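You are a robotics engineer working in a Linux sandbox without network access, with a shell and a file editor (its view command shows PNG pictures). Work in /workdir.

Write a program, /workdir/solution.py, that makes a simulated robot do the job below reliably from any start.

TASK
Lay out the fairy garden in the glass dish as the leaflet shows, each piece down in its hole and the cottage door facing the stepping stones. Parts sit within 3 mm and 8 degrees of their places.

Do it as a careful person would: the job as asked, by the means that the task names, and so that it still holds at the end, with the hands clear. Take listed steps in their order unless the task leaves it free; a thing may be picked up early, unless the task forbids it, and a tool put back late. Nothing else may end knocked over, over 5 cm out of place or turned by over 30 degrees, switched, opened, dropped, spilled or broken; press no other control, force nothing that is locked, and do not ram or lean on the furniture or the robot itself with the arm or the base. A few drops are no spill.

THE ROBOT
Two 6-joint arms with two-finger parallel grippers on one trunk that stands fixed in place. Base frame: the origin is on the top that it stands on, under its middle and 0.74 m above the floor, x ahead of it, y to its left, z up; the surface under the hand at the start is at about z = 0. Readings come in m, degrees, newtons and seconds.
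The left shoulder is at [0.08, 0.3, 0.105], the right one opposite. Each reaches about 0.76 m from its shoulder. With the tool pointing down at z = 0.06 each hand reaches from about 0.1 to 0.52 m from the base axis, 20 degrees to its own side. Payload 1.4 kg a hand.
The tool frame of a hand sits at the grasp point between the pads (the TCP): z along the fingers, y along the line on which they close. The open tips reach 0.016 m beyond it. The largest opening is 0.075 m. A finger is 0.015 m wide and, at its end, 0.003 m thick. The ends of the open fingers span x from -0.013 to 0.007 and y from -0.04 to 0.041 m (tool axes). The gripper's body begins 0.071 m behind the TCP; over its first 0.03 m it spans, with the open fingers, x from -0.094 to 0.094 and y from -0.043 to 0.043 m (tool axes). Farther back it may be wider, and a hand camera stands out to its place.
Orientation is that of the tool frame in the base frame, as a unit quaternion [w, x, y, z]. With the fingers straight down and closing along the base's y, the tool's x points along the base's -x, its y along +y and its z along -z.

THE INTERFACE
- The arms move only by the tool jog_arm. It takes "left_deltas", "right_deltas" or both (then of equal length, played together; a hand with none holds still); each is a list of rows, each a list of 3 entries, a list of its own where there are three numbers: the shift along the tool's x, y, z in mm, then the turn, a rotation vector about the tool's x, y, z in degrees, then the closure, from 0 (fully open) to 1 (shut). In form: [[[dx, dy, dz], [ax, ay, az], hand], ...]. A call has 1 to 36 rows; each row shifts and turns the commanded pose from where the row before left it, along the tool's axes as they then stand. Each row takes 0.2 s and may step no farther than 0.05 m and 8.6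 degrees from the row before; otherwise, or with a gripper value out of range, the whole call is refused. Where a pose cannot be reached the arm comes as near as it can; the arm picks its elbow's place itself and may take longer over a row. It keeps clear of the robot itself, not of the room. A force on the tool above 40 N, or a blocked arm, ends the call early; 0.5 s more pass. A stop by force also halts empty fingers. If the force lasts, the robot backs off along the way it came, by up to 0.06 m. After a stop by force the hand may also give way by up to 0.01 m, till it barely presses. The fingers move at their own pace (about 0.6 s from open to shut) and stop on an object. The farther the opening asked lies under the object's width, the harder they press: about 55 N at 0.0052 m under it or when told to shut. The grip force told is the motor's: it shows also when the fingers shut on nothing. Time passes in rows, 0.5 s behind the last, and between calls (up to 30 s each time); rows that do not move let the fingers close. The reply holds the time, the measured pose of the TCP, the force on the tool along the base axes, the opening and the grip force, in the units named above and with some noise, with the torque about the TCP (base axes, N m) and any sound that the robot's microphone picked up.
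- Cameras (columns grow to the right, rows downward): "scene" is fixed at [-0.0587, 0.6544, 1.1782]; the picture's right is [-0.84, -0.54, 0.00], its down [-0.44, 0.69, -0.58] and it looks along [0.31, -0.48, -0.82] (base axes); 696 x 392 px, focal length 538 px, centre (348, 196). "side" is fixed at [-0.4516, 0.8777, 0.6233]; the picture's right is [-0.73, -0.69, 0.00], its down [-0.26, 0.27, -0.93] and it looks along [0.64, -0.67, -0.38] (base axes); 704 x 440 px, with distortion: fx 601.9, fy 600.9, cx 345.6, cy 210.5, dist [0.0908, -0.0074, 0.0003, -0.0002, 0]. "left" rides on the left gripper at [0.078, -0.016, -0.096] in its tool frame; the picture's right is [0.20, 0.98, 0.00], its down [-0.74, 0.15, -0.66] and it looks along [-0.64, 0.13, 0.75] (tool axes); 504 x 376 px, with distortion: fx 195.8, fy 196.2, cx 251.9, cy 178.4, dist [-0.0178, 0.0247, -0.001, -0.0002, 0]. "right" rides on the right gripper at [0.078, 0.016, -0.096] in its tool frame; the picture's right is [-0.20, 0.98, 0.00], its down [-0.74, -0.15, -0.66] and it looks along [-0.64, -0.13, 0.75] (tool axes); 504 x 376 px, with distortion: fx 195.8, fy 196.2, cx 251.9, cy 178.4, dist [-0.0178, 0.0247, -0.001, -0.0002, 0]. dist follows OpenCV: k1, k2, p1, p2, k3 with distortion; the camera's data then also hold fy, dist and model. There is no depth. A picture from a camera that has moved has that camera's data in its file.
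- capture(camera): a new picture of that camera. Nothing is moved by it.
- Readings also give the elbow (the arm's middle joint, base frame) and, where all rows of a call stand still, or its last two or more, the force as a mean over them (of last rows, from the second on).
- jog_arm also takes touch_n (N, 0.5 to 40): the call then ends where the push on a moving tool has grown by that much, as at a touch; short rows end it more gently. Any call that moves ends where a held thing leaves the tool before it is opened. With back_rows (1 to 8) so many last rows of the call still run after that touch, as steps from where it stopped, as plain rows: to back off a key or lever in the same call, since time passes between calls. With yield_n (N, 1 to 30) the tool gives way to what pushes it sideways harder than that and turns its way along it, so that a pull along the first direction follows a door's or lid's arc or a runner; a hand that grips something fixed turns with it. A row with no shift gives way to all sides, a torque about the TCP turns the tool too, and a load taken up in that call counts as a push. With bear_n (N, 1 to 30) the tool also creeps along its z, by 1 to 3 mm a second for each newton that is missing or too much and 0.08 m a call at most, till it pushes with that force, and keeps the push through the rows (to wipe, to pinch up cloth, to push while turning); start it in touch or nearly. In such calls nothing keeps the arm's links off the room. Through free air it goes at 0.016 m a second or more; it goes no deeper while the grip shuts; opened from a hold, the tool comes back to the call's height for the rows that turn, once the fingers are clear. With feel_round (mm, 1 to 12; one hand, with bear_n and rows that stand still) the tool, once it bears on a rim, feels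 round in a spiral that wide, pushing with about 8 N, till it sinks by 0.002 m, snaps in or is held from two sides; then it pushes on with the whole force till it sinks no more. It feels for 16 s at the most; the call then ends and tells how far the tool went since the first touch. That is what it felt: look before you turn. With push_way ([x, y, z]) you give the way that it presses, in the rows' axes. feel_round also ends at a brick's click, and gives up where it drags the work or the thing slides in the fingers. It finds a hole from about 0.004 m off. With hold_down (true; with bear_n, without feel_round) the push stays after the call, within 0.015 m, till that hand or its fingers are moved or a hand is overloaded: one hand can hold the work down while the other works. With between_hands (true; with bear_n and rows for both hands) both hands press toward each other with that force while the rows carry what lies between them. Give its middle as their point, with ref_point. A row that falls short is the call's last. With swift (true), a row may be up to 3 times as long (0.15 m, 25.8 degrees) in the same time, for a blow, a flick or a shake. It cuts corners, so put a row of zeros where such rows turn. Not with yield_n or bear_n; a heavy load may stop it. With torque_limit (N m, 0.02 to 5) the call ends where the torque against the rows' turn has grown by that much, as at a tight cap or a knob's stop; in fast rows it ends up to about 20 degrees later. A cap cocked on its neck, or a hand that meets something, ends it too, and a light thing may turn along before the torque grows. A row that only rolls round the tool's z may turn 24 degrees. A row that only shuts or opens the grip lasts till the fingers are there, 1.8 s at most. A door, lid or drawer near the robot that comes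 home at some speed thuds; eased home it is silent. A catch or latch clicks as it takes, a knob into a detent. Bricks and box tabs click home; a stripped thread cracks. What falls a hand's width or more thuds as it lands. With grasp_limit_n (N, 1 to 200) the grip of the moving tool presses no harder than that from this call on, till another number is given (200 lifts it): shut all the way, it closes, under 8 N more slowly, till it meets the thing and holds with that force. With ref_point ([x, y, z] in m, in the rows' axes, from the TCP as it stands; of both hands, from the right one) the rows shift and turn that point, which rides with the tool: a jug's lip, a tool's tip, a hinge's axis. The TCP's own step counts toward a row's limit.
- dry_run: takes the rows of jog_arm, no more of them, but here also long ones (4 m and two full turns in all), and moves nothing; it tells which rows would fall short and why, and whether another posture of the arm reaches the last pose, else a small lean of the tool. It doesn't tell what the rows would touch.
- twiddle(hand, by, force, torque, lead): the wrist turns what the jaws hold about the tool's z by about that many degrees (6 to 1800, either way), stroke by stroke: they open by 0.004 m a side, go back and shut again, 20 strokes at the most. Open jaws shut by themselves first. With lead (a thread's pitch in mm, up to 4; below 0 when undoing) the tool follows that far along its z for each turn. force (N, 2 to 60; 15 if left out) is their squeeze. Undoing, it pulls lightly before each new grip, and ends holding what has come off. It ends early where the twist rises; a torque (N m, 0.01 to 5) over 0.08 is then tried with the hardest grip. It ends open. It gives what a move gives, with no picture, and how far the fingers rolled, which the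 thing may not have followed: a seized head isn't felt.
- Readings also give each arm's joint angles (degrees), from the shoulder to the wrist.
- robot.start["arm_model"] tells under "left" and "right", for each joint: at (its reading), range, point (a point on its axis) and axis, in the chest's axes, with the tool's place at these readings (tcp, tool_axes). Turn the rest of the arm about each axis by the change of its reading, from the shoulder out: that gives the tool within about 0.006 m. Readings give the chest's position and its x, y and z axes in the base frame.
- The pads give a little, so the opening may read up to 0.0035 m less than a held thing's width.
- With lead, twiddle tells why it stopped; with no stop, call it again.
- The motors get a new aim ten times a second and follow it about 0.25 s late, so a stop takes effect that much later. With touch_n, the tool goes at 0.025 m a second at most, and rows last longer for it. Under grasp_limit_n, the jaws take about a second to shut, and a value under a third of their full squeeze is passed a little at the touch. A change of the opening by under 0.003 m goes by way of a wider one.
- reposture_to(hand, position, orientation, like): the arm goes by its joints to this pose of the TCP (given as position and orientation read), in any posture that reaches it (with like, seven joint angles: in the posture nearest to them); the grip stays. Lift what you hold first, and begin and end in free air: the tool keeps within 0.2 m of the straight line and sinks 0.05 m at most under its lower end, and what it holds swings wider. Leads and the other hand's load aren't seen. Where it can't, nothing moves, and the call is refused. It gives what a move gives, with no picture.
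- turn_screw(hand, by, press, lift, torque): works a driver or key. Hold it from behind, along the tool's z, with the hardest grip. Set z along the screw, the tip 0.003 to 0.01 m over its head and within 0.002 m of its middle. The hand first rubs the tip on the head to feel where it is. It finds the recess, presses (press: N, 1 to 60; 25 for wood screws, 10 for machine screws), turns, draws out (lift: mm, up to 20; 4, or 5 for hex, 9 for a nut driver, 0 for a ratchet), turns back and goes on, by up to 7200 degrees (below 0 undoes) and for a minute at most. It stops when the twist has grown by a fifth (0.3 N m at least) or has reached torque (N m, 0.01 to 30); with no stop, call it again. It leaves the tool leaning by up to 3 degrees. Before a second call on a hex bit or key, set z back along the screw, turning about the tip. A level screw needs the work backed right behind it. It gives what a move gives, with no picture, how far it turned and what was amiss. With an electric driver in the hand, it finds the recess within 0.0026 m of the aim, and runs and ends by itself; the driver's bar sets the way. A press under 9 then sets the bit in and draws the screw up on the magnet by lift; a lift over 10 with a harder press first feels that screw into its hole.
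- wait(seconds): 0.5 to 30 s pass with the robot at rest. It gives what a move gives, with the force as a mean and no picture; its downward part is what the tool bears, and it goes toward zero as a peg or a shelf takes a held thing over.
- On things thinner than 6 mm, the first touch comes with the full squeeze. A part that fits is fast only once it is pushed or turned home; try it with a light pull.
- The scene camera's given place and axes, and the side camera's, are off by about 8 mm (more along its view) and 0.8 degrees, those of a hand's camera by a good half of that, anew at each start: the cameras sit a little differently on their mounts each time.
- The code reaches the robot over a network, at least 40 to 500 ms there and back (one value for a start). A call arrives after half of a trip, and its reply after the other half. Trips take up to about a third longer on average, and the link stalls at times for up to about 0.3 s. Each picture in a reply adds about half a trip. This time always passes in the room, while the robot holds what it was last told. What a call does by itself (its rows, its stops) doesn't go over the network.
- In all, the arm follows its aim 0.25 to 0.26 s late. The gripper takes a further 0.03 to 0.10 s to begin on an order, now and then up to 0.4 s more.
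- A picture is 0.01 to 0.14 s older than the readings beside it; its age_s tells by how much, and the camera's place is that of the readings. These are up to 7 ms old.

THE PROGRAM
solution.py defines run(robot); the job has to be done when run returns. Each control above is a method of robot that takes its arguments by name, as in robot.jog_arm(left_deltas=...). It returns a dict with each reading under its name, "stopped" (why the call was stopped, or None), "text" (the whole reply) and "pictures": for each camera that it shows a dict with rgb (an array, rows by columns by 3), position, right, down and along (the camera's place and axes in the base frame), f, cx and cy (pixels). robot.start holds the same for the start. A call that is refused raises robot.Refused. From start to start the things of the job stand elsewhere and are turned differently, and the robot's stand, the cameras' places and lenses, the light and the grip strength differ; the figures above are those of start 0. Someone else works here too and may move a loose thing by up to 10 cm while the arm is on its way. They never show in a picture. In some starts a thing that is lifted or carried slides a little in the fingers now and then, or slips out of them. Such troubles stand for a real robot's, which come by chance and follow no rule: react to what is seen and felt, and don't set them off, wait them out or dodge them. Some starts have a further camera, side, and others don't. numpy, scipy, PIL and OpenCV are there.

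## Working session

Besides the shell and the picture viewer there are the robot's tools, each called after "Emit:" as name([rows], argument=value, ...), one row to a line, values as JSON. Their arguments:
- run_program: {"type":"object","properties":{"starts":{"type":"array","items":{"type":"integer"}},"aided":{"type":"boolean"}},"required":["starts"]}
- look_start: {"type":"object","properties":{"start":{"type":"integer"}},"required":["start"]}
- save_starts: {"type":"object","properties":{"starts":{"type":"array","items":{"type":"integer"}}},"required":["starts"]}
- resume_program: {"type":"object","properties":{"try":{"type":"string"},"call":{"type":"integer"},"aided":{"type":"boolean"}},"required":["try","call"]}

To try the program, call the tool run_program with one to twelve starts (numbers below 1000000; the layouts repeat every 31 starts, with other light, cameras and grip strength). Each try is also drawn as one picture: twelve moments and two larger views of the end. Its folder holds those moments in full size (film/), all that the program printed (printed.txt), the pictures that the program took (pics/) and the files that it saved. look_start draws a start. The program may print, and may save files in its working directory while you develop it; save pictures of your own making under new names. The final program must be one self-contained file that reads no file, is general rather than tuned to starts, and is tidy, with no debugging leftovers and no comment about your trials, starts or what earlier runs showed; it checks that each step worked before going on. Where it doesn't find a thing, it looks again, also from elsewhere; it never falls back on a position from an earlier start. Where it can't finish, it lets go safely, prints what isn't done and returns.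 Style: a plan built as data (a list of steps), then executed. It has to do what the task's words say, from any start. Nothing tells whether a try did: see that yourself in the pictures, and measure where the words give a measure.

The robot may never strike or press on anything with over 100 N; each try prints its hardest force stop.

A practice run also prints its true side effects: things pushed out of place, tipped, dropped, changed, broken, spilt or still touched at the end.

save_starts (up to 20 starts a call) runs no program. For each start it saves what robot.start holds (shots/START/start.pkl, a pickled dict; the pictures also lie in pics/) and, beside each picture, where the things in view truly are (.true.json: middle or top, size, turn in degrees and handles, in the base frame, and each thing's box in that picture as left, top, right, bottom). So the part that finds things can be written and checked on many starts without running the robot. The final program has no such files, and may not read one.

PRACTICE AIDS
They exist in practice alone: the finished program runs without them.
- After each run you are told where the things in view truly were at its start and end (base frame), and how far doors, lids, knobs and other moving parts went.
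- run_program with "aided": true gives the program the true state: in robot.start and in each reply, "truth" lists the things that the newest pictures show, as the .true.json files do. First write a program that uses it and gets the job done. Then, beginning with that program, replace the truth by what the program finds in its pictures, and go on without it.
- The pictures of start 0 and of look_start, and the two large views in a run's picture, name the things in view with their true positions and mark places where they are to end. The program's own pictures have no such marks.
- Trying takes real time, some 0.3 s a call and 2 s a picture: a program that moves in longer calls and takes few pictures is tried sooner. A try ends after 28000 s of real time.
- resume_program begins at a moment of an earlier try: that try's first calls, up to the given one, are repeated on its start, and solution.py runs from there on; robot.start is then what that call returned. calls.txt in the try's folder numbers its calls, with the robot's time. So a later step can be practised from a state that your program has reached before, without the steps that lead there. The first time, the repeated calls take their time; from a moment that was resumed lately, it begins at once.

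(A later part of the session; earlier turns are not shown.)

```bash
cd /workdir && cat src/p8*.py src/p9*.py
```

```text
# --------------------------------------------------------------------------------- skills

# Stances (swing, radius, height, tilt, roll) high above everything, from which a hand sees its side.
SURVEY = ((0, 0.2, 0.165, 2, 0), (-5, 0.25, 0.17, 5, 70), (35, 0.22, 0.165, 3, 100), (60, 0.2, 0.165, 2, 15),
          (75, 0.32, 0.21, 17, -15), (40, 0.3, 0.2, 12, 70), (30, 0.33, 0.21, 17, 10), (0, 0.33, 0.2, 15, -10),
          (-35, 0.33, 0.21, 17, 10), (-65, 0.2, 0.165, 2, 15), (-90, 0.18, 0.16, 3, 80), (-82, 0.19, 0.16, 3, -60),
          (-70, 0.3, 0.2, 12, -10), (-40, 0.3, 0.2, 12, -70), (0, 0.24, 0.17, 5, -100))
PARKED = (25, 0.22, 0.24, 20, 0)
# Points of the dish that the last check looks at, and from which side.
INSPECTION = ((-60, -20, 215), (-50, 10, 150), (0, -10, 270), (60, -20, 325), (50, 10, 30))
# Where a piece is offered to its hole, one try after the other, in units of the hole's play.
OFFERS = np.vstack([np.zeros((3, 3)), ring(1.1, 0, count=3), -ring(1.1, 0, count=3), ring(2.1, 0, count=9)])


def persist(action, *arguments, tries=3):
    """Run an action until it ends without a setback; returns whether it did."""
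    for _ in range(tries):
        try:
            action(*arguments)
            return True
        except Setback as setback:
            print(f"Setback: {setback}.")
    return False


class Gardener:
    """Carries out the steps of a plan with both hands."""

    def __init__(self, robot, plan):
        self.robot, self.plan = robot, plan
        self.world = World([step.piece for step in plan])
        self.hands = [Hand(robot, self.world, side) for side in SHOULDER]
        self.cameras = {name: Frame(self.world.belief, None, camera_pose(data), spread(0.5, 0.5, 7, 7))
                        for name, data in robot.start["pictures"].items() if name not in SHOULDER}
        self.surveys = 0
        self.route = None  # that of the piece taken last
        self.retry = False  # whether a failed delivery may be tried again with the same grasp

    def terrain(self, *without):
        return Terrain(self.world, without)

    def park(self, busy=None):
        for hand in self.hands:
            parked = hand.stance(*PARKED)
            if hand is not busy and abs(hand.aim - parked).max() > DEG:
                hand.travel(parked, self.terrain())

    # --- looking

    def overview(self):
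        return [Picture(self.robot.capture(camera=name)["pictures"][name], camera) for name, camera in self.cameras.items()]

    def survey(self):
        """Look over the whole table, from other stances each time."""
        for hand in self.hands:
            hand.drive(hand.aloft(hand.joints, 0.17), hand.stance(*PARKED))
        pictures = self.overview()
        variation = np.array([8, 0, 0, 0, 20]) * np.sin(2 * self.surveys)
        self.surveys += 1
        for hand in self.hands:
            for stance in SURVEY:
                hand.drive(*[hand.stance(*(stance + variation))] * 2)
                pictures.append(hand.look())
                hand.see_fingers(pictures[-1])
            hand.drive(hand.stance(*PARKED))
        self.world.take_stock(pictures, FOUND)
        self.world.map_clutter(pictures)

    def views(self, point, bearings, distance, hands):
        """Pictures of a point from about these sides, by whichever hand gets there best; none where no hand does."""
        for bearing in bearings:
            terrain = self.terrain()
            (cost, joints), hand = min(((hand.vantage(point, bearing, distance, terrain), hand) for hand in hands),
                                       key=lambda option: option[0][0])
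            if np.isfinite(cost):
                self.park(hand)
                if persist(hand.travel, joints, terrain, tries=1):
                    yield hand.look()

    def search(self, thing):
        """Look for a thing round its last place, and then everywhere."""
        print(f"Looking for the {thing.name}.")
        if thing.ever_seen:
            bearings = (np.array([180, 90, 270, 0]) + 35 * len(thing.false_leads[1:])) * DEG
            pictures = list(self.views(thing.centre, bearings, 0.24, self.hands))
            self.park()
            self.world.take_stock(pictures + self.overview(), SURE)
        if not thing.known and self.surveys < 8:
            self.survey()
        thing.vain_searches = 0 if thing.known else thing.vain_searches + 1
        log("  searched", thing.name, thing.known, versus(thing))  # DEV

    # --- taking

    @staticmethod
    def above(hand, pose, line, distances=(0.065, 0.05, 0.04, 0.03)):
        """Joints back from a pose along a line, at the first of the distances that is within easy reach."""
        options = hand.tool.joints_for(raised(pose, np.array(distances), unit(line)))
        return options[np.argmax(np.minimum(joint_room(options), 3 * DEG) + 0.1 * np.minimum(options[:, 2], 36 * DEG)
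                                 + 5 * np.minimum(hand.clearance(options, hand.width), 12 * MM))]

    def sight(self, hand, piece):
        """Look at the piece that the hand is about to take, and at its neighbours.

        If a search has already confirmed it after a miss, the fingers will tell whether it is there.
        """
        picture, before = hand.look(), piece.pose
        score = self.world.observe(picture, piece)
        log("  sight", piece.name, score, change(before, piece.pose) / spread(1, 1, 1, 1), versus(piece))  # DEV
        if (score or 0) < FOUND and not piece.misses_at(piece.pose):
            piece.call_in_question()
            raise Setback(f"the {piece.name} is not where it was")
        self.world.review(picture, piece.centre, [piece])
        if not near(before, piece.pose, 9 * MM, 12 * DEG):
            raise Setback(f"the {piece.name} stands otherwise than it seemed")

    def fetch(self, piece, route):
        hand, line, hold = route.hand, route.approach, inverse(piece.pose) @ route.pose
        self.park(hand)
        hand.travel(self.above(hand, route.pose, line), self.terrain(), open_for(route.width))
        hand.approach = line
        self.sight(hand, piece)
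        hand.hover(raised(piece.pose @ hold, 20 * MM, line), PAD, 3 * MM)
        self.sight(hand, piece)
        level = (piece.pose @ hold)[Z, 3]
        for _ in range(3):
            hand.hover(raised(piece.pose @ hold, 7 * MM, unit(line)), PAD, 1.2 * MM)
            hand.sink(level, 8 * MM)
            log("   down", _, change(hand.pose, piece.pose @ hold) / spread(1, 1, 1, 1), versus(piece))  # DEV
            if hand.pose[Z, 3] > level - 1.1 * MM:
                break
        if hand.pose[Z, 3] > level + 4 * MM:
            raise hand.balk(hand.pose, f"does not get down to the {piece.name}")
        hand.relax()
        hand.jaws(0)
        if not max(route.width - 6 * MM, 1.5 * MM) < hand.width < route.width + 4 * MM:
            log("   width", hand.width / MM)  # DEV
            hand.jaws(open_for(route.width))
            piece.call_in_question()
            raise hand.balk(hand.pose, f"did not close on the {piece.name}")
        piece.put(between_pads(inverse(hand.pose) @ piece.pose, hold), piece.freedom * 0, hand.tool)
        piece.loosen(np.array([1 * DEG, 2 * DEG, 0.7 * DEG * bool(piece.kind.yaws), 1 * MM, 0.6 * MM, 0.8 * MM]))
        hand.load, hand.grip = piece, hand.width
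        self.world.table_end = max(self.world.table_end, piece.centre[Y])
        self.route, self.retry = route._replace(pose=hand.pose), True
        log("   held", hand.width / MM, change(inverse(hold), piece.local) / spread(1, 1, 1, 1), versus(piece))  # DEV
        hand.rise(34 * MM)

    # --- placing

    def watch(self, hand, piece, goal):
        """Look at a held piece and at what it is to go into. A flat piece shows only its edge, which tells little."""
        picture = hand.look()
        before = piece.local  # DEV
        piece.loosen(0.1 * piece.freedom)
        held = self.world.observe(picture, piece, still=hand.grip < 6 * MM)
        base = self.world.observe(picture, goal.base) if goal.base else None
        if goal.base in self.world.pieces:
            self.world.observe(picture, self.world.dish, still=True, weight=0.3)
        self.world.review(picture, piece.centre, [piece, goal.base])
        log("  watch", np.array([held, base], float) * 100, change(before, piece.local) / spread(1, 1, 1, 1), versus(piece, goal.base))  # DEV
        if base is not None and base < MISSING:
            goal.base.known = False
            raise Setback(f"the {goal.base.name} is not where it was")

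    def bring(self, hand, piece, goal):
        """Carry a held piece over its goal; returns the goal, turned the way that suits the hand."""
        for _ in range(3):
            terrain = self.terrain()
            poses, costs = releases(hand, piece.kind, inverse(piece.local)[None], hand.width, goal, terrain)
            if not np.isfinite(costs.min()):
                raise Setback(f"the {piece.name} can't be set down the way it is held")
            planned = poses[costs.argmin(), 0]
            goal = goal._replace(local=goal.local @ inverse(goal_pose(goal)) @ planned @ piece.local)
            hand.travel(self.above(hand, raised(planned, goal.depth), UP, (0.03, 0.022, 0.016, 0.012)), terrain)
            self.watch(hand, piece, goal)
            if near(planned, goal_pose(goal) @ inverse(piece.local), 8 * MM, 5 * DEG):
                return goal
        raise Setback(f"the {piece.name} keeps shifting in the fingers")

    def insert(self, hand, piece, goal):
        """Offer a held piece to its hole until it sinks in, and push it home; returns the goal as it was met."""
        def target(height):
            return shift(offer - drift + (goal.depth + height) * UP) @ goal_pose(goal) @ inverse(piece.local)

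        play = 1.1 * MM if piece.name == "chimney" else 2 * MM
        drift = np.zeros(3)  # how the hand veers on its way down
        goal = self.bring(hand, piece, goal)
        for count, offer in enumerate(OFFERS * play):
            if count < 3 or count % 2:
                planned = target(6 * MM)
                hand.hover(planned, origin(piece.local), 3 * MM)
                self.watch(hand, piece, goal)
                if not near(planned, target(6 * MM), 8 * MM, 5 * DEG):
                    goal = self.bring(hand, piece, goal)
            hand.hover(target(4 * MM), origin(piece.local), 0.45 * play)
            rim = target(0)[Z, 3]
            reach = min(goal.depth, apply(target(-goal.depth), TIPS)[:, Z].min() - goal_pose(goal)[Z, 3])
            for _ in range(2):
                hand.sink(rim - goal.depth - 12 * MM, 8 * MM)
                sunk = rim - hand.pose[Z, 3]
                log("   landed", count, "%.1f of %.1f" % (sunk / MM, reach / MM), change(piece.pose, goal_pose(goal)) / spread(1, 1, 1, 1), hand.force, versus(piece, goal.base))  # DEV
                if goal.depth == 0 and sunk > 10 * MM:
                    hand.rise(40 * MM)
                    raise hand.balk(hand.pose, f"feels no table under the {piece.name}")
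                if goal.depth == 0 or sunk > max(0.6 * reach, 2 * MM):
                    return goal
                if sunk < 2.5 * MM:
                    break
            drift += 0.35 * (origin(piece.pose) - origin(goal_pose(goal)) - offer).clip(-3 * MM, 3 * MM) * (1, 1, 0)
            self.world.feel(piece, goal.base, -np.clip(sunk, -4 * MM, 3 * MM))
            hand.rise(14 * MM + max(sunk, 0))
        self.retry = False
        raise hand.balk(hand.pose, f"does not get the {piece.name} into its hole")

    def let_go(self, hand):
        hand.relax()
        terrain = self.terrain()
        openings = [min(hand.width + extra * MM, WIDE_OPEN) for extra in (24, 16, 10, 6)]
        rooms = [min(hand.room(hand.joints[None], terrain, opening, laden=False)[0], 3) for opening in openings]
        hand.load.put(hand.pose @ hand.load.local, spread(2, 3, 2, 2))
        hand.load = None
        hand.jaws(openings[np.argmax(rooms)])

    def verify(self, hand, piece):
        """Look at a piece that the hand has set down; at one in its seat, from two sides."""
        side = np.cross(origin(hand.camera.pose) - piece.centre, UP)
        side *= np.sign(side @ -self.world.dish.pose[:3, Y])
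        bearings = [np.arctan2(side[Y], side[X])] if piece.seat else []
        scores = []
        for picture in itertools.chain([hand.look()], self.views(piece.centre, bearings, 0.17, [hand])):
            self.world.observe(picture, self.world.dish)
            scores.append(self.world.observe(picture, piece))
            log("  verify", scores[-1], piece.home, change(piece.seat.local, piece.local) / spread(1, 1, 1, 1) if piece.seat else "", versus(piece, piece.parent))  # DEV
        piece.known = min((score for score in scores if score is not None), default=0) >= FOUND

    def deliver(self, hand, goal):
        piece = hand.load
        try:
            goal = self.insert(hand, piece, goal)
            self.let_go(hand)
        finally:
            # Whether let go or slipped out, a piece that left the hand over its goal is first sought there.
            if not hand.load and length((piece.centre - piece.centre_at(goal_pose(goal)))[:2]) < 0.015:
                known = piece.known
                doubt = spread(1, 1.2, 0.8, 0.8) if goal.name else IN_SLOT if goal.base else spread(0.05, 3, 1.5, 0.1)
                piece.put(goal.local, doubt, goal.base, goal if goal.name else None)
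                piece.known = known
        hand.rise(45 * MM)
        self.verify(hand, piece)

    def stopovers(self, piece):
        """Places where a piece can stand and wait for a new grasp."""
        if piece.name != "fence":
            return free_places(piece, self.terrain(piece), np.eye(4))
        holder = self.world.holder
        return [Goal(None, holder, slot, 9 * MM) for slot in HOLDER_SLOTS
                if holder.known and not self.world.taken(piece, holder.pose @ slot)]

    def put_aside(self, hand):
        """Stand a held piece on a free place, or else leave it where it was taken."""
        piece, terrain = hand.load, self.terrain()
        goals = self.stopovers(piece)
        costs = [releases(hand, piece.kind, inverse(piece.local)[None], hand.width, goal, terrain)[1].min()
                 + 10 * length(origin(goal_pose(goal)) - piece.centre) for goal in goals]
        if np.isfinite(costs).any():
            persist(self.deliver, hand, goals[np.argmin(costs)], tries=1)
        if hand.load:
            hand.travel(self.above(hand, self.route.pose, self.route.approach), terrain)
            hand.approach = self.route.approach
            hand.hover(raised(self.route.pose, 12 * MM, hand.approach), PAD, 2 * MM)
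            hand.sink(self.route.pose[Z, 3], 6 * MM)
            self.let_go(hand)
            piece.known = False
            hand.rise(45 * MM)

    # --- steps

    def goal_of(self, step):
        if step.seat in HOLES:
            x, y, depth = HOLES[step.seat][:3]
            return Goal(step.seat, self.world.dish, shift(np.array([x, y, SOIL - depth]) * MM), depth * MM)
        name, height, depth = MOUNTS[step.seat]
        base = next(piece for piece in self.world.pieces if piece.name == name)
        return Goal(step.seat, base, shift(height * MM * UP), depth * MM)

    def piece_for(self, step):
        """The piece that a step is about; of twins, the one on the same side as the step's hole."""
        pieces = [piece for piece in self.world.pieces if piece.name == step.piece]
        seated = {piece.seat.name: piece for piece in pieces if piece.seat}
        if step.seat in seated:
            return seated[step.seat]
        loose = sorted((piece for piece in pieces if not piece.seat), key=lambda piece: piece.centre[Y])
        steps = sorted((other for other in self.plan if other.piece == step.piece and other.seat not in seated),
                       key=lambda other: goal_pose(self.goal_of(other))[Y, 3])
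        return loose[steps.index(step)]

    def done(self, step):
        return self.piece_for(step).home

    def ready(self, goal):
        """Whether what a goal builds on is in its place, for all that is known."""
        return goal.base is self.world.dish or goal.base.home or not goal.base.known

    def way_aside(self, piece, point, terrain):
        """The best route that takes a piece to a free place well away from a point."""
        places = [place for place in self.stopovers(piece) if length(origin(goal_pose(place)) - point) > 0.125]
        routes = direct_routes(self.hands, piece.kind, piece.pose, places, terrain)
        return min(routes, key=lambda route: route.cost, default=NO_ROUTE)

    def next_move(self, piece, goal):
        """What to move next, and how: the piece itself, or one of the fewest others that keep the hands from it."""
        def route_without(others):
            terrain = self.terrain(piece, *others)
            if self.ready(goal):
                return plan_route(self.hands, piece, goal, terrain, self.stopovers)
            return self.way_aside(piece, piece.centre, terrain)

        def distance(other):
            return min(length(other.centre - point) for point in (piece.centre, origin(goal_pose(goal))))

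        in_the_way = self.world.riders(piece)
        if not in_the_way:
            route = route_without([])
            if route.hand:
                return piece, route
            crowd = [other for other in self.world.others(piece) if other in self.world.pieces and distance(other) < 0.12]
            crowd.sort(key=lambda other: (other.home, distance(other)))
            in_the_way = crowd if crowd and route_without(crowd).hand else []
            for spared in in_the_way[::-1]:
                rest = [other for other in in_the_way if other is not spared]
                in_the_way = rest if rest and route_without(rest).hand else in_the_way
        for other in in_the_way:
            top = [other, *self.world.riders(other)][-1]
            route = self.way_aside(top, piece.centre, self.terrain(top))
            if route.hand:
                return top, route
        piece.call_in_question()
        raise Setback(f"no hand can take the {piece.name} where it lies")

    def advance(self, piece, goal):
        """Take a piece one leg of the way to its goal."""
        for thing in (self.world.dish, *self.world.pieces):
            needed = thing in (piece, goal.base, self.world.dish)
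            if not thing.known and (thing.vain_searches < 6 if needed else self.surveys < 3):
                self.search(thing)
            if needed and not thing.known:
                raise Setback(f"the {thing.name} is nowhere to be seen")
        if self.route and self.route.hand.load:
            if self.retry:
                self.retry = False
                self.deliver(self.route.hand, self.route.goal)
            else:
                self.put_aside(self.route.hand)
        elif not piece.home:
            piece, route = self.next_move(piece, goal)
            log("ROUTE", piece.name, route.hand.side, "cost %.1f tilt %.0f width %.0f" % (route.cost, np.arccos(-route.pose[2, 2] * .99999) / DEG, route.width / MM), route.goal.name, route.hand.tool.joints_for(route.pose) / DEG)  # DEV
            self.fetch(piece, route)
            self.deliver(route.hand, route.goal)

    def place(self, step):
        """Carry out a step. While what it builds on is not ready, its piece is only taken off the dish."""
        piece, goal = self.piece_for(step), self.goal_of(step)
        for _ in range(12):
            if piece.home or not self.ready(goal) and self.world.support(piece.centre[None], piece)[0] < SOIL * MM:
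                return
            if not persist(self.advance, piece, goal, tries=1) and not piece.known and piece.vain_searches > 2:
                return

    def inspect(self):
        """Look at the whole garden from several sides, and again at each piece that leaves a doubt."""
        def look_at(point, *bearings):
            facing = np.arctan2(dish.pose[Y, X], dish.pose[X, X])
            for picture in self.views(point, facing + np.array(bearings) * DEG, 0.19, self.hands):
                self.world.observe(picture, dish)
                for seated in scores:
                    score = self.world.observe(picture, seated) if length(seated.centre - point) < 0.1 else None
                    scores[seated] += [] if score is None else [score]

        dish = self.world.dish
        scores = {piece: [] for piece in self.world.pieces if piece.seat}
        for x, y, bearing in INSPECTION if scores else ():
            look_at(apply(dish.pose, np.array([[x, y, SOIL + 15]]) * MM)[0], bearing)
        for piece in scores:
            if not piece.home or max(scores[piece], default=0) < FOUND:
                look_at(piece.centre, 240, 0, 120)
            if scores[piece]:
                piece.known = max(scores[piece]) >= FOUND
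            log("  inspect", piece.name, piece.home, len(scores[piece]), change(piece.seat.local, piece.local) / spread(1, 1, 1, 1), versus(piece, piece.parent))  # DEV

    def withdraw(self):
        """Set down whatever is still held and take the hands clear."""
        for hand in self.hands:
            if hand.load:
                self.put_aside(hand)
        self.park()
# ----------------------------------------------------------------------------------- plan

Step = namedtuple("Step", "piece seat")
PLAN = [
    Step("pond", "pond"),
    Step("stone", "door stone"),
    Step("stone", "gate stone"),
    Step("cottage", "cottage"),
    Step("roof", "cottage top"),
    Step("chimney", "roof peg"),
    Step("yellow toadstool", "right toadstool"),
    Step("red toadstool", "left toadstool"),
    Step("red toadstool", "front toadstool"),
    Step("fern", "left fern"),
    Step("fern", "right fern"),
    Step("moss", "moss"),
    Step("fence", "left fence"),
    Step("fence", "right fence"),
]


def run(robot):
    gardener = Gardener(robot, PLAN)
    persist(gardener.survey)
    work(gardener)  # DEV
def work(gardener):  # DEV
    for _ in range(3):
        for step in PLAN:
            gardener.place(step)
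        persist(gardener.inspect)
        if all(map(gardener.done, PLAN)):
            break
    persist(gardener.withdraw)
    for step in PLAN:
        if not gardener.done(step):
            print(f"Not done: the {step.piece} is not in its place ({step.seat}).")
```

```bash
cd /workdir && cat src/p5*.py
```

```text
# ----------------------------------------------------------------------------- the world

CELL = 4 * MM
TABLE = np.stack(np.meshgrid(np.arange(-0.08, 0.72, CELL), np.arange(-0.8, 1.02, CELL), [0], indexing="ij"), -1)[:, :, 0]
IN_REACH = (TABLE[..., X] > -0.03) & (length(abs(TABLE[..., :2]) - SHOULDER["left"][:2]) < 0.72)
# Scores of a fit: under MISSING a thing is not there, from FOUND on it is, and from SURE on beyond doubt.
MISSING, FOUND, SURE = 0.12, 0.25, 0.42
IN_SLOT = spread(0.5, 1.2, 0.8, 0.2)
Verdict = namedtuple("Verdict", "score evidence pose")


class Thing(Frame):
    """A thing on the table. It is `known` while its place is, and has a `seat` once it is set into its hole."""

    def __init__(self, belief, name):
        super().__init__(belief, None, np.eye(4), np.zeros(6))
        self.name, self.kind, self.shape = name, KINDS[name], KINDS[name].shape
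        self.known, self.ever_seen, self.seat = False, False, None
        self.false_leads, self.vain_searches = [], 0

    @property
    def centre(self):
        return self.centre_at(self.pose)

    def centre_at(self, pose):
        return apply(pose, self.shape.centre[None])[0]

    @property
    def tilt(self):
        return np.arccos(np.clip(self.pose[Z, Z], -1, 1))

    @property
    def held(self):
        return isinstance(self.parent, Tool)

    @property
    def home(self):
        """Whether it stands straight and all the way down in its seat."""
        if not (self.known and self.seat):
            return False
        miss = change(self.seat.local, self.local) / min(self.shape.rough, 1.5)
        return (length(miss[:2]) < 6 * DEG and (abs(miss[Z]) < 7 * DEG or not self.kind.yaws)
                and length(miss[3:5]) < 4 * MM and miss[5] < min(0.5 * self.seat.depth, 5 * MM))

    @property
    def freedom(self):
        """How far it may have shifted between two looks, in its parent's axes."""
        spin, lean = bool(self.kind.yaws), 8 / self.shape.rough
        if self.held:
            return np.array([0.4 * lean * DEG, lean * DEG, 3 * DEG * spin, 3 * MM, 0.3 * MM, 4 * MM])
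        if self.seat:
            return spread(lean, 3 * spin, 1.5, 3)
        if self.parent:
            return spread(0, 0, 3, 0)
        if self.tilt > 2 * DEG or self.pose[Z, 3] > 0.03:
            return spread(8, 8, 5, 1.5)
        return spread(0, spin * 0.2 / self.shape.radius, 5, 0)

    def gap(self, points):
        """About how far each point lies outside the thing."""
        local = apply(inverse(self.pose), points)
        return np.min([(local @ solid.planes[:, :3].T + solid.planes[:, 3]).max(1) for solid in self.shape.solids], 0)

    def slack(self, pose):
        """How far a resting pose that was guessed from a mosaic may be off."""
        across = 4 + 40 * self.shape.radius
        if pose[Z, 3] > 0.04:
            return spread(8, 10, across, 4)
        if pose[Z, Z] < 0.99:
            return spread(8, 10, across, 1)
        return spread(0.05, 7 if self.kind.yaws else 0, across, 0.1)

    def misses_at(self, pose):
        """How often it was sought in vain at that pose."""
        return sum(length(self.centre_at(pose) - lead) < 0.015 for lead in self.false_leads)

    def call_in_question(self):
        self.known = False
        self.false_leads.append(self.centre)

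    def put(self, pose, deviations, parent=None, seat=None):
        self.parent, self.local, self.seat = parent, pose, seat
        self.known = self.ever_seen = True
        if self.name in PLANTS:
            self.shape = plant_shape(self.name, seat.depth / MM if seat else 0)
        self.loosen(deviations, keep=0)


class World:
    """All that the robot knows of the table, and how it learns more from pictures."""

    def __init__(self, names):
        self.belief = Belief()
        self.dish, self.holder = Thing(self.belief, "dish"), Thing(self.belief, "holder")
        self.leaflets = [Thing(self.belief, "leaflet") for _ in range(2)]
        self.pieces = [Thing(self.belief, name) for name in sorted(names, key=list(KINDS).index)]
        self.things = [self.dish, self.holder, *self.leaflets, *self.pieces]
        self.clutter = np.zeros(TABLE.shape[:2], bool)
        self.table_end = 0.34  # how far to the left the table is known to go

    def others(self, thing):
        return [other for other in self.things if other.known and other is not thing]

    def riders(self, piece):
        """The pieces that sit on a piece, from the bottom up."""
        return [rider for other in self.pieces if other.parent is piece for rider in (other, *self.riders(other))]

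    def blockers(self, picture, thing, pose):
        """The things that may hide a thing at that pose."""
        sight = thing.centre_at(pose) - picture.eye
        hiding = []
        for other in self.others(thing):
            offset = other.centre - picture.eye
            aside = offset - sight * np.clip(offset @ sight / (sight @ sight), 0, 1)
            if length(aside) < other.shape.radius + thing.shape.radius:
                hiding.append((other.shape, other.pose))
        return hiding

    def support(self, points, thing):
        """Height of the surface on which a piece would stand at these points."""
        height = np.zeros(points.shape[:-1])
        for base in (self.holder, self.dish):
            if base.known and thing in self.pieces:
                size = base.shape.corners.max(0)
                height[(abs(apply(inverse(base.pose), points))[..., :2] < size[:2]).all(-1)] = size[Z]
        return height

    def observe(self, picture, thing, still=False, weight=1.0):
        """Look for a thing about where it is believed to be, and learn from it if it shows.

        Unless it is taken to be `still`, a shifted pose competes with the believed one.
        Returns the score of the fit, or None if the thing is out of sight.
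        """
        picture.refresh()
        if thing is self.dish:
            thing.shape = dish_shape(frozenset(piece.seat.name for piece in self.pieces if piece.seat))
        jacobian, doubt = self.belief.relation(thing, picture.camera)
        loose = jacobian[:, thing.slots] * thing.freedom
        wide = doubt + loose @ loose.T
        blockers = self.blockers(picture, thing, thing.pose)
        fit = picture.match(thing.shape, thing.pose, doubt, blockers)
        if fit is None or fit.shown < (0.06 if thing is self.dish else 0.25):
            return None
        if not still and fit.shown > 0.25:
            other = picture.match(thing.shape, thing.pose, wide, blockers)
            fit = other if other and other.evidence > 1.12 * fit.evidence else fit
        if fit.score >= FOUND:
            # A held piece always shows the same side, so the error of its apparent size does not average out.
            information, pull = (weight * part for part in tempered(fit, picture, thing.shape, 1.2 if thing.held else 0.25))
            shifted = surprise(doubt, information, pull) > surprise(wide, information, pull) + 4
            if shifted and (weight < 1 or not still): log("    shifted", thing.name, surprise(doubt, information, pull) - surprise(wide, information, pull), weight, change(thing.pose, fit.pose) / spread(1, 1, 1, 1))  # DEV
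            if shifted and not still:
                thing.loosen(thing.freedom)
            if not shifted or weight == 1:
                self.belief.correct(jacobian, information, pull)
                if thing.name == "cottage":
                    self.check_facing(picture, thing, blockers)
        return fit.score

    def feel(self, piece, base, excess):
        """Learn from a touch that a held piece is that much lower than believed over its base."""
        information = np.diag([0, 0, 0, 0, 0, (0.8 * MM) ** -2])
        self.belief.correct(self.belief.relation(piece, base)[0], information, -excess * information[5])

    def review(self, picture, centre, skip):
        """Take the pieces round a point as landmarks; those that are plainly gone are no longer known."""
        for piece in self.pieces:
            if piece.known and piece not in skip and length(piece.centre - centre) < 0.13:
                score = self.observe(picture, piece, still=True, weight=0.3)
                if score is not None and score < MISSING and not piece.seat and self.share(picture, piece, piece.pose) > 0.9:
                    log("    gone", piece.name, score, versus(piece))  # DEV
                    piece.known = False

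    @staticmethod
    def check_facing(picture, cottage, blockers):
        """Turn the cottage round in the belief, if a picture shows wall in place of its door or a door on its back."""
        door = subset(cottage.shape.spots, cottage.shape.spots.paint == PAINT_INDEX["blue"])
        for angle in (0, np.pi):
            pose = cottage.pose @ turn(Z, angle)
            points = apply(pose, door.point)
            head_on = unit(picture.eye - points[0]) @ pose[:3, :3] @ door.face[0]
            if head_on * picture.scale(points[0]) > 280 and picture.sees(points, blockers).mean() > 0.7:
                blue, cream = (picture.sample(picture.paint(paint), picture.project(points)).mean()
                               for paint in ("blue", "cream"))
                if blue > 25 if angle else blue < 5 and cream > 40:
                    log("    flipped", blue, cream)  # DEV
                    cottage.local = cottage.local @ turn(Z, np.pi)
                return

    def share(self, picture, thing, pose):
        """How much of a thing at that pose is in a picture's sight."""
        points = apply(pose, thing.shape.spots.point[::3])
        return picture.sees(points, self.blockers(picture, thing, pose)).mean() if picture.sees(points).any() else 0.0

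    def views(self, pictures, thing, pose):
        """The pictures that should show a thing at that pose, the best first."""
        rated = []
        for picture in pictures:
            size = picture.scale(origin(pose))
            share = self.share(picture, thing, pose) if size * thing.shape.radius > 5 and size > 280 else 0
            rated += [(size * share ** 2, picture)] * int(share > 0.35)
        return [picture for _, picture in sorted(rated, key=lambda pair: -pair[0])]

    @staticmethod
    def mosaic(pictures, paint, heights):
        """A map of the table: how much of a paint the pictures show at these heights."""
        points = (TABLE + np.multiply.outer(heights, UP)).astype(np.float32)
        total, weights = 0.0, 0.02
        for picture in pictures:
            pixels = picture.project(points)
            weight = picture.sample(picture.clear, pixels) * np.minimum(picture.scale(points) / 600, 1) ** 3
            total = total + weight * picture.sample(picture.paint(paint), pixels) / 100
            weights = weights + weight
        return (total / weights).astype(np.float32)

    def guesses(self, pictures, thing, rest):
        """Where a mosaic suggests the thing, resting that way: a list of poses for each spot."""
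        paint, height, size = thing.kind.mark
        rest = raised(rest, -apply(rest, thing.shape.corners)[:, Z].min())
        mark = apply(rest, UP[None] * height * MM)[0]
        floor = self.support(TABLE, thing)
        mosaic = self.mosaic(pictures, paint, floor + mark[Z])
        for other in self.others(thing):
            if other.name == "leaflet" or other.kind.mark[0] == paint:
                cv2.fillConvexPoly(mosaic, cv2.convexHull(cell_of(apply(other.pose, other.shape.corners))[:, ::-1].copy()), 0)
        if np.isscalar(size):
            inner, outer = (cv2.GaussianBlur(mosaic, (0, 0), k * size * MM / CELL) for k in (0.55, 1.3))
            merit, facing = inner - outer, 0 * mosaic
            yaws = np.arange(0, 360, 20) if rest[Z, Z] < 0.99 else np.arange(0, 360 / len(thing.kind.yaws), 18) if thing.kind.yaws else [0]
        else:
            angles = np.arange(-90, 90, 5) if len(size) == 2 else np.arange(-20, 21, 4)
            merits = np.array([cv2.filter2D(mosaic, -1, stencil(size, angle), borderType=cv2.BORDER_CONSTANT) for angle in angles])
            merit, facing, yaws = merits.max(0), angles[merits.argmax(0)], [0, 180][:len(size)]
        merit = merit / (1 + 8 * self.astray(thing, TABLE))
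        peaks = np.argwhere((merit == cv2.dilate(merit, np.ones((7, 7)))) & (merit > max(0.03, 0.3 * merit[IN_REACH].max())) & IN_REACH)
        peaks = sorted(map(tuple, peaks), key=lambda peak: -merit[peak])[:10 if paint == "light" else 5]
        return [shift(TABLE[peak] + floor[peak] * UP) @ turn(Z, (facing[peak] + np.array(yaws)) * DEG)
                @ shift(mark * (-1, -1, 0)) @ rest for peak in peaks]

    def weigh(self, pictures, thing, poses):
        """The best of the poses at one spot, and how well the pictures agree on it."""
        views = self.views(pictures, thing, poses[0])[:4]
        if not views:
            return Verdict(0.0, 0.0, poses[0])
        blockers = [self.blockers(view, thing, poses[0]) for view in views]
        doubts = [self.belief.relation(view.camera, self.dish if self.dish.known else None, origin(poses[0]))[1] for view in views]
        slack = np.diag(thing.slack(poses[0]) ** 2)

        def promise(pose):
            return sum(max([merit for merit, _ in view.scan(thing.shape, pose, doubt + slack, hiding)], default=0)
                       for view, doubt, hiding in list(zip(views, doubts, blockers))[:2])

        results = []
        for pose in sorted(poses, key=promise)[-3:] if len(poses) > 3 else poses:
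            scores, left = [], slack
            for view, doubt, hiding in zip(views, doubts, blockers):
                fit = view.match(thing.shape, pose, doubt + left, hiding)
                scores.append(fit[:2] if fit else (0.0, 0.0))
                if fit and fit.score > FOUND:
                    information, pull = tempered(fit, view, thing.shape)
                    gain = left @ np.linalg.inv(np.eye(6) + information @ (doubt + left))
                    pose, left = nudged(pose, gain @ pull), left - gain @ information @ left
            results.append(Verdict(*np.mean(sorted(scores)[-3:], 0) * (1 - 0.3 / len(views) ** 2), pose))
        return max(results, key=lambda verdict: verdict.evidence)

    def find(self, pictures, thing, least, fallen):
        """Search the pictures for a thing, wherever it may be."""
        rests = [turn(X, x * DEG) @ turn(Y, y * DEG) for x, y in ((0, 0), *(thing.kind.tips if fallen else ()))]
        found = [self.weigh(pictures, thing, poses) for rest in rests for poses in self.guesses(pictures, thing, rest)]
        found = [verdict._replace(score=verdict.score - self.suspicion(thing, verdict.pose)) for verdict in found]
        found = [verdict for verdict in found if verdict.score >= least
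                 and not self.taken(thing, verdict.pose) and self.steady(thing, verdict.pose)]
        log("find", thing.name, [(round(float(s), 2), round(float(e), 2), *(origin(p) * 1000).round().astype(int).tolist(), int(np.arccos(min(p[2, 2], 1)) / DEG)) for s, e, p in sorted(found, key=lambda r: -r[0])[:4]])  # DEV
        if not found:
            return

        # The spot is the likeliest one near where the thing was; a thing mostly stands upright.
        def likelihood(verdict):
            away = length(thing.centre_at(verdict.pose) - (thing if thing.ever_seen else self.dish).centre)
            return verdict.score - 0.2 * away - 0.05 * (verdict.pose[Z, Z] < 0.9)

        spot = thing.centre_at(max(found, key=likelihood).pose)
        there = [verdict for verdict in found if length(thing.centre_at(verdict.pose) - spot) < 0.03]
        pose = max(there, key=lambda verdict: verdict.evidence * (1.15 if verdict.pose[Z, Z] > 0.999 else 1)).pose
        thing.put(pose, thing.slack(pose))
        self.study(pictures, thing)

    def astray(self, thing, points):
        """How much farther from the dish these points are than a piece of its kit is likely to lie."""
        return np.maximum(length(points - self.dish.centre) - 0.52, 0) * (thing in self.pieces)

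    def suspicion(self, thing, pose):
        """What to take off the score of a find. Many pale things pass for a stone, above all for one on its side."""
        return (0.07 * thing.misses_at(pose) + 0.1 * (thing.name == "stone") * (1 + (pose[Z, Z] < 0.9))
                + self.astray(thing, origin(pose)))

    def taken(self, thing, pose):
        """Whether a piece at that pose would run into something else."""
        centre = thing.centre_at(pose)
        return thing in self.pieces and any(
            length(other.centre - centre) < 0.5 * (other.shape.radius + thing.shape.radius) if other in self.pieces
            else other.gap(centre[None])[0] < (5 * MM if other in self.leaflets else -6 * MM)
            for other in self.others(thing))

    def steady(self, thing, pose):
        """Whether a thing could rest like that, by itself or leaning on another."""
        corners = apply(pose, thing.shape.corners)
        feet = corners[corners[:, Z] < corners[:, Z].min() + 5 * MM, :2].astype(np.float32)
        centre = thing.centre_at(pose)[:2]
        return (cv2.pointPolygonTest(cv2.convexHull(feet / MM), tuple(centre / MM), True) > -1.5
                or any(other.gap(corners).min() < 5 * MM for other in self.others(thing)))

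    def study(self, pictures, thing):
        """Learn a thing's pose from pictures in which it stood still; returns the best score."""
        scores = [self.observe(picture, thing, still=True) for picture in self.views(pictures, thing, thing.pose)[:10]]
        return max(filter(None, scores), default=0)

    def find_fence(self, pictures, fence):
        """Look for a fence in the holder's slots."""
        for slot in HOLDER_SLOTS if self.holder.known else ():
            pose = self.holder.pose @ slot
            if not self.taken(fence, pose) and self.stands_at(pictures, fence, pose, 13 * MM):
                fence.put(slot, IN_SLOT, self.holder)
                self.study(pictures, fence)
                return

    def stands_at(self, pictures, thing, pose, tolerance):
        verdict = self.weigh(pictures, thing, [pose])
        log("    stands", thing.name, verdict.score, (origin(verdict.pose) - origin(pose)) / MM)  # DEV
        return verdict.score >= FOUND and length(origin(verdict.pose) - origin(pose)) < tolerance

    def take_stock(self, pictures, least):
        """Find all that is not known: where it was, else standing, else fallen over."""
        for fallen in (False, True):
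            for thing in self.things:
                if thing.known or fallen and not thing.kind.tips:
                    continue
                for picture in pictures:
                    picture.refresh()
                if thing.seat and self.stands_at(pictures, thing, thing.pose, 7 * MM):
                    thing.known = True
                    for picture in self.views(pictures, thing, thing.pose)[:3]:
                        self.observe(picture, thing)
                elif thing.name == "fence":
                    self.find_fence(pictures, thing)
                if not thing.known:
                    top_heavy = "toadstool" in thing.name
                    self.find(pictures, thing, least, fallen or top_heavy or thing.ever_seen)

    def map_clutter(self, pictures):
        """Note the wooden things that are no part of this job."""
        wood = self.mosaic(pictures, "wood", np.full(TABLE.shape[:2], 22 * MM))
        for thing in self.others(None):
            outline = cv2.convexHull(cell_of(apply(thing.pose, thing.shape.corners))[:, ::-1].copy())
            cv2.fillConvexPoly(wood, outline, 0)
            cv2.polylines(wood, [outline], True, 0, 5)
        solid = cv2.morphologyEx((cv2.GaussianBlur(wood, (0, 0), 2) > 0.35).astype(np.uint8), cv2.MORPH_CLOSE, np.ones((9, 9)))
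        self.clutter = cv2.morphologyEx(solid, cv2.MORPH_OPEN, np.ones((7, 7))) > 0


def cell_of(points, cell=CELL):
    return ((points[..., :2] - TABLE[0, 0, :2]) / cell).round().astype(np.int32)


@lru_cache(maxsize=None)
def stencil(size, angle):
    """A filter for a rectangle with these half sides, or for the foot of a sheet that wide."""
    reach = np.arange(-60, 61) * CELL
    x, y, _ = apply(turn(Z, -angle * DEG), grid(reach, reach, [0])).T.reshape(3, len(reach), -1) / MM
    if len(size) == 2:
        outside = np.maximum(abs(x) - size[0], abs(y) - size[1])
    else:
        outside = np.where(x < 60, np.maximum(-x, abs(y) - size[0]), np.inf)
    inner, border = outside < 0, (outside > 0) & (outside < 30)
    return (inner / inner.sum() - border / border.sum()).astype(np.float32)


def tempered(fit, picture, shape, blur=0.25):
    """A fit's information, less what the model's faults take from it, and a blur (px) of the apparent size."""
    centre = apply(fit.pose, shape.centre[None])[0]
    sight, scale = centre - picture.eye, picture.scale(centre)
    size = shape.radius * scale / shape.rough
    noise = block_diag(np.eye(3) * (0.4 / size) ** 2,
                       np.eye(3) * (0.2 * shape.rough / scale) ** 2 + np.outer(sight, sight) * (blur / size) ** 2)
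    shrink = np.linalg.inv(np.eye(6) + fit.information @ noise)
    return shrink @ fit.information, shrink @ fit.pull


def surprise(doubt, information, pull):
    """The negative log likelihood of a measurement under a prior, but for a constant."""
    widening = np.eye(6) + information @ doubt
    return 0.5 * (np.linalg.slogdet(widening)[1] - pull @ doubt @ np.linalg.solve(widening, pull))
```

```bash
cd /workdir && cat src/p2b*.py dev/at.py dev/ed.py dev/lg dev/sm.py dev/build.py
```

```text
# ------------------------------------------------------------------------------ the kit

SOIL = 50
# The dish's holes: x, y, depth, and the radius or the two half sides. The cottage is at +y.
HOLES = {
    "pond": (78, -25, 6, 23.35),
    "door stone": (4, 0, 6, 13.35),
    "gate stone": (-3, -40, 6, 13.35),
    "cottage": (0, 50, 8, 23.1, 19.1),
    "right toadstool": (48, 18, 14, 6.1),
    "left toadstool": (-48, 14, 14, 6.1),
    "front toadstool": (-46, -36, 14, 6.1),
    "left fern": (-95, 52, 16, 18.3),
    "right fern": (95, 52, 16, 18.3),
    "moss": (-96, -26, 10, 19.35),
    "left fence": (-62, -75, 10, 27, 3.05),
    "right fence": (58, -75, 10, 27, 3.05),
}
# Seats on other pieces: that piece, the height of the seat on it, and its depth.
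MOUNTS = {"cottage top": ("cottage", 33.1, 9), "roof peg": ("roof", 30, 11)}
# The plants: the radius and height of the plug, the profile of the leaves, and their roughness.
PLANTS = {"fern": (17, 30, ((5, 30), (17, 58), (14, 80)), 1.5), "moss": (18.1, 22, ((18.2, 22), (14, 31), (5, 36)), 3)}
HOLDER_SLOTS = shift([(50 * MM, 0, 11 * MM), (85 * MM, 0, 11 * MM)]) @ turn(Z, 90 * DEG)
GLASS_RIM = [Solid(wall) for side in (1, -1)
             for wall in (box(1.5, 92, 0, 56, x=133.5 * side), box(135, 1.5, 0, 56, y=90.5 * side))]


@lru_cache
def dish_shape(filled=frozenset()):
    mouths = [ring(*size, SOIL, x, y, 24) if len(size) == 1 else rectangle(*size, SOIL, x, y)
              for name, (x, y, _, *size) in HOLES.items() if name not in filled]
    return Shape(Solid(box(135, 92, 0, SOIL), trust=0), Patch(rectangle(131, 88, SOIL), "soil", 0.05, darker=False),
                 *(Patch(mouth, "dark") for mouth in mouths), step=5)


def holder_shape():
    holes = [Patch(ring(7, 20, x, count=16), trust=2) for x in (-75, -30, 15)]
    return Shape(Solid(box(100, 37.5, 0, 20), "wood", trust=0.4), *holes, step=5)


def cottage_shape():
    def on_front(outline, paint):
        return Patch([(x, -18.2, z) for x, z in outline], paint, trust=0.5)
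    door = on_front([(-5.6, 8), (5.6, 8), (5.6, 26), (2.5, 30), (-2.5, 30), (-5.6, 26)], "blue")
    windows = [on_front(rectangle(4.2, 5.2, 0, x, 25.3)[:, :2], "dark") for x in (-14.3, 14.3)]
    return Shape(Solid(box(22.1, 18.05, 0, 42.1), "cream"), Patch(rectangle(12.85, 8.8, 42.1)), door, *windows)


def roof_shape():
    tiles = Solid(np.vstack([rectangle(26.2, 22.5, 9), rectangle(26.1, 7.2, 30)]), "red")
    return Shape(tiles, Solid(box(12, 8, 0, 9), trust=0), Solid(turned((2.85, 30), (2.85, 41))))


def toadstool_shape(paint):
    cap = turned((5, 28), (9, 29.8), (11.8, 31.7), (12, 34), (11.9, 37.5), (10.8, 41), (8.6, 43.6), (4.5, 45.5))
    return Shape(Solid(cap, paint), Solid(turned((4.9, 0), (4.9, 28)), "pale"))


def fence_shape():
    pickets = [np.vstack([box(3.5, 2, 11, 32.7, x), [(x, 2, 37.2), (x, -2, 37.2)]]) for x in np.arange(-2, 3) * 11.25]
    rails = [Solid(box(26, 2, 0, 11), trust=0.7), Solid(box(25, 1.5, 22.5, 26.5), trust=0.5)]
    return Shape(*rails, *(Solid(picket, "pale") for picket in pickets))


@lru_cache
def plant_shape(name, sunk=0):
    """A plug with its leaves. One that is `sunk` into the soil shows the mouth of its hole round it."""
    radius, height, leaves, rough = PLANTS[name]
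    plug = Solid(turned((radius, 0), (radius + 0.2, height)), "dark")
    mouth = [Patch(ring(radius + 1.2, sunk))] if sunk else []
    return Shape(plug, Solid(turned(*leaves), "green", trust=0), *mouth, rough=rough)


def leaflet_shape():
    sheet = [(0, 210, 0), (0, -210, 0), (134, -210, 264), (134, 210, 264)]
    stand = Solid(sheet + [(193, 210, 0), (193, -210, 0)], trust=0)
    return Shape(stand, Patch(sheet, "paper", darker=False), step=12)


# A way to pinch a piece: the height on it, the turn of the jaws' line from its y, the width there,
# what this grip costs more than the best one, and how far the hand may be pitched about the jaws' line.
Grip = namedtuple("Grip", "height angle width cost pitches", defaults=(0, (-140, 140)))
TOADSTOOL_GRIPS = (Grip(34, 0, 24), Grip(18, 0, 10, 10, (-120, -85)))

# mark: the paint that gives a thing away, and the height and radius of that patch of paint.
# yaws: the turns about its upright that leave it the same; none for a round thing.
# tips: the ways it can have fallen over, as turns about x and y.
Kind = namedtuple("Kind", "shape mark yaws tips grips", defaults=((), ()))
ROLLED = ((0, 90),)
LEANING = ((0, 30), (0, 55), (0, 77))
KINDS = {
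    "dish": Kind(dish_shape(), ("soil", SOIL, (131, 88)), (0,)),
    "holder": Kind(holder_shape(), ("wood", 18, (100, 38)), (0,)),
    "leaflet": Kind(leaflet_shape(), ("paper", 0, (210,)), (0,)),
    "pond": Kind(Shape(Solid(turned((21.9, 0), (22, 16.1))), Patch(ring(17.8, 16.1), "blue", darker=False)),
                 ("blue", 16, 18), (), ROLLED, [Grip(14, 0, 44)]),
    "roof": Kind(roof_shape(), ("red", 20, 24), (0, 180), ((32, 0), (126, 0), (0, 90)),
                 [Grip(18, 90, 52), Grip(9, 0, 45, 15)]),
    "fern": Kind(plant_shape("fern"), ("green", 52, 17), (), ROLLED, [Grip(25, 0, 36)]),
    "moss": Kind(plant_shape("moss"), ("green", 28, 18), (), ROLLED, [Grip(19, 0, 36), Grip(23, 0, 36, 10)]),
    "red toadstool": Kind(toadstool_shape("red"), ("red", 37, 12), (), LEANING, TOADSTOOL_GRIPS),
    "yellow toadstool": Kind(toadstool_shape("yellow"), ("yellow", 37, 12), (), LEANING, TOADSTOOL_GRIPS),
    "cottage": Kind(cottage_shape(), ("cream", 38, 22), (0,), ((90, 0), (-90, 0), (0, 90), (0, -90)),
                    [Grip(30, 0, 36), Grip(30, 90, 44)]),
    "chimney": Kind(Shape(Solid(turned((7.1, 0), (7.1, 19.7)), "terracotta"), Patch(ring(3.4, 19.7, count=16))),
                    ("terracotta", 13, 8), (), ROLLED, [Grip(14, 0, 14)]),
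    "stone": Kind(Shape(Solid(turned((11.9, 0), (11.95, 15)), "pale")), ("light", 15, 12), (), ROLLED,
                  [Grip(13.5, 0, 24)]),
    "fence": Kind(fence_shape(), ("light", 24, 20), (0, 180), ((90, 0),), [Grip(26, 90, 52), Grip(28, 0, 4, 10)]),
}
# state of a run at a call, in the classes of the present code
from core import *
import core,types,io,contextlib,os
from rec import *
def at(run,stop):
    f=f'/workdir/tmp/at_{run}_{stop}.pkl'
    if not os.path.exists(f):
        m=sys.modules['used']=types.ModuleType('used');exec(compile(open(f'/workdir/runs/{run}/used.py').read(),'used','exec'),m.__dict__)
        R=Replay(run,stop);m._R[0]=R;got=[];init=m.Gardener.__init__
        m.Gardener.__init__=lambda s,*a:(got.append(s),init(s,*a))[1]
        try:
            with contextlib.redirect_stdout(io.StringIO()): m._run(R)
        except End: pass
        G=got[0];G.robot=None
        for h in G.hands: h.robot=None
        pickle.dump(G,open(f,'wb'))
    sys.modules['used']=core;G=pickle.load(open(f,'rb'));W0=World([s.piece for s in PLAN])
    for t,t0 in zip(G.world.things,W0.things): t.kind=KINDS[t.name];t.__dict__={**t0.__dict__,**t.__dict__}
    G.world.__dict__={**W0.__dict__,**G.world.__dict__}
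    return G
def named(G,n): return [p for p in G.world.things if n in p.name]
def show(r): return f"{r.hand.side} cost {r.cost:.1f} w{r.width/MM:.0f} {r.goal.name or (origin(goal_pose(r.goal))*1000).round()} {(r.hand.tool.joints_for(r.pose)/DEG).round()} line {r.approach}" if r.hand else 'none'
if __name__=='__main__':
    G=at(sys.argv[1],int(sys.argv[2]))
    for t in G.world.things: print(t.name,t.known,t.home,(t.centre*1000).round(),round(t.tilt/DEG))
def sub(f,a,b,n=1):
    f=find(f);s=open(f).read();assert a in s,(f,a);assert n==0 or s.count(a)==1,('many',a);open(f,'w').write(s.replace(a,b))
def between(f,a,b,new):
    f=find(f);s=open(f).read();i=s.index(a);j=s.index(b,i+1) if b else len(s);open(f,'w').write(s[:i]+new+s[j:])
def find(f):
    import glob
    return f if '/' in f else glob.glob(f'/workdir/src/{f}_*.py')[0]
#!/bin/bash
# lg RUN from to [grep -v pattern]
awk -v a=$2 -v b=$3 '{if($1~/^[0-9]+$/)n=$1; if(n>=a&&n<=b)print}' /workdir/runs/$1/out.txt | uniq | grep -Ev "${4:-^$}" | sed -E 's/ +/ /g; s/\[ /[/g; s/-0\.0 /0 /g; s/([[ ])0\.0/\10/g' | cut -c1-${5:-170}
import sys,glob,re
for run in sys.argv[1:]:
  for d in sorted(glob.glob(f'/workdir/runs/{run}*')):
    print('==',d.split('/')[-1]);last=None;n=0;call=''
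    out=[];seen={}
    for l in open(d+'/out.txt'):
        m=re.match(r'(\d+) ',l)
        if m: call=m[1]
        if m and not re.search('STOPPED|gone|  width|searched',l): continue
        if l.startswith('  '): continue
        key=re.sub(r'^\d+ +','',l.strip())[:170]
        k2=re.sub(r'[-\d. ]+','',key)
        if k2 in seen: seen[k2].append(call)
        else: seen[k2]=[call];out.append((key,seen[k2]))
    for k,c in out: print(' ',','.join(c[:5])+(f'..x{len(c)}' if len(c)>5 else ''),k.replace('Setback with the ','! '))
import glob,sys
s='\n\n'.join(open(f).read() for f in sorted(glob.glob('/workdir/src/p*.py')))
dev=s+'\n\n'+open('/workdir/dev/devtail.py').read()
open('/workdir/tmp/built.py','w').write(dev)
if 'only' not in sys.argv: open('/workdir/solution.py','w').write(''.join(l for l in s.splitlines(True) if '# DEV' not in l) if 'final' in sys.argv else dev)
```

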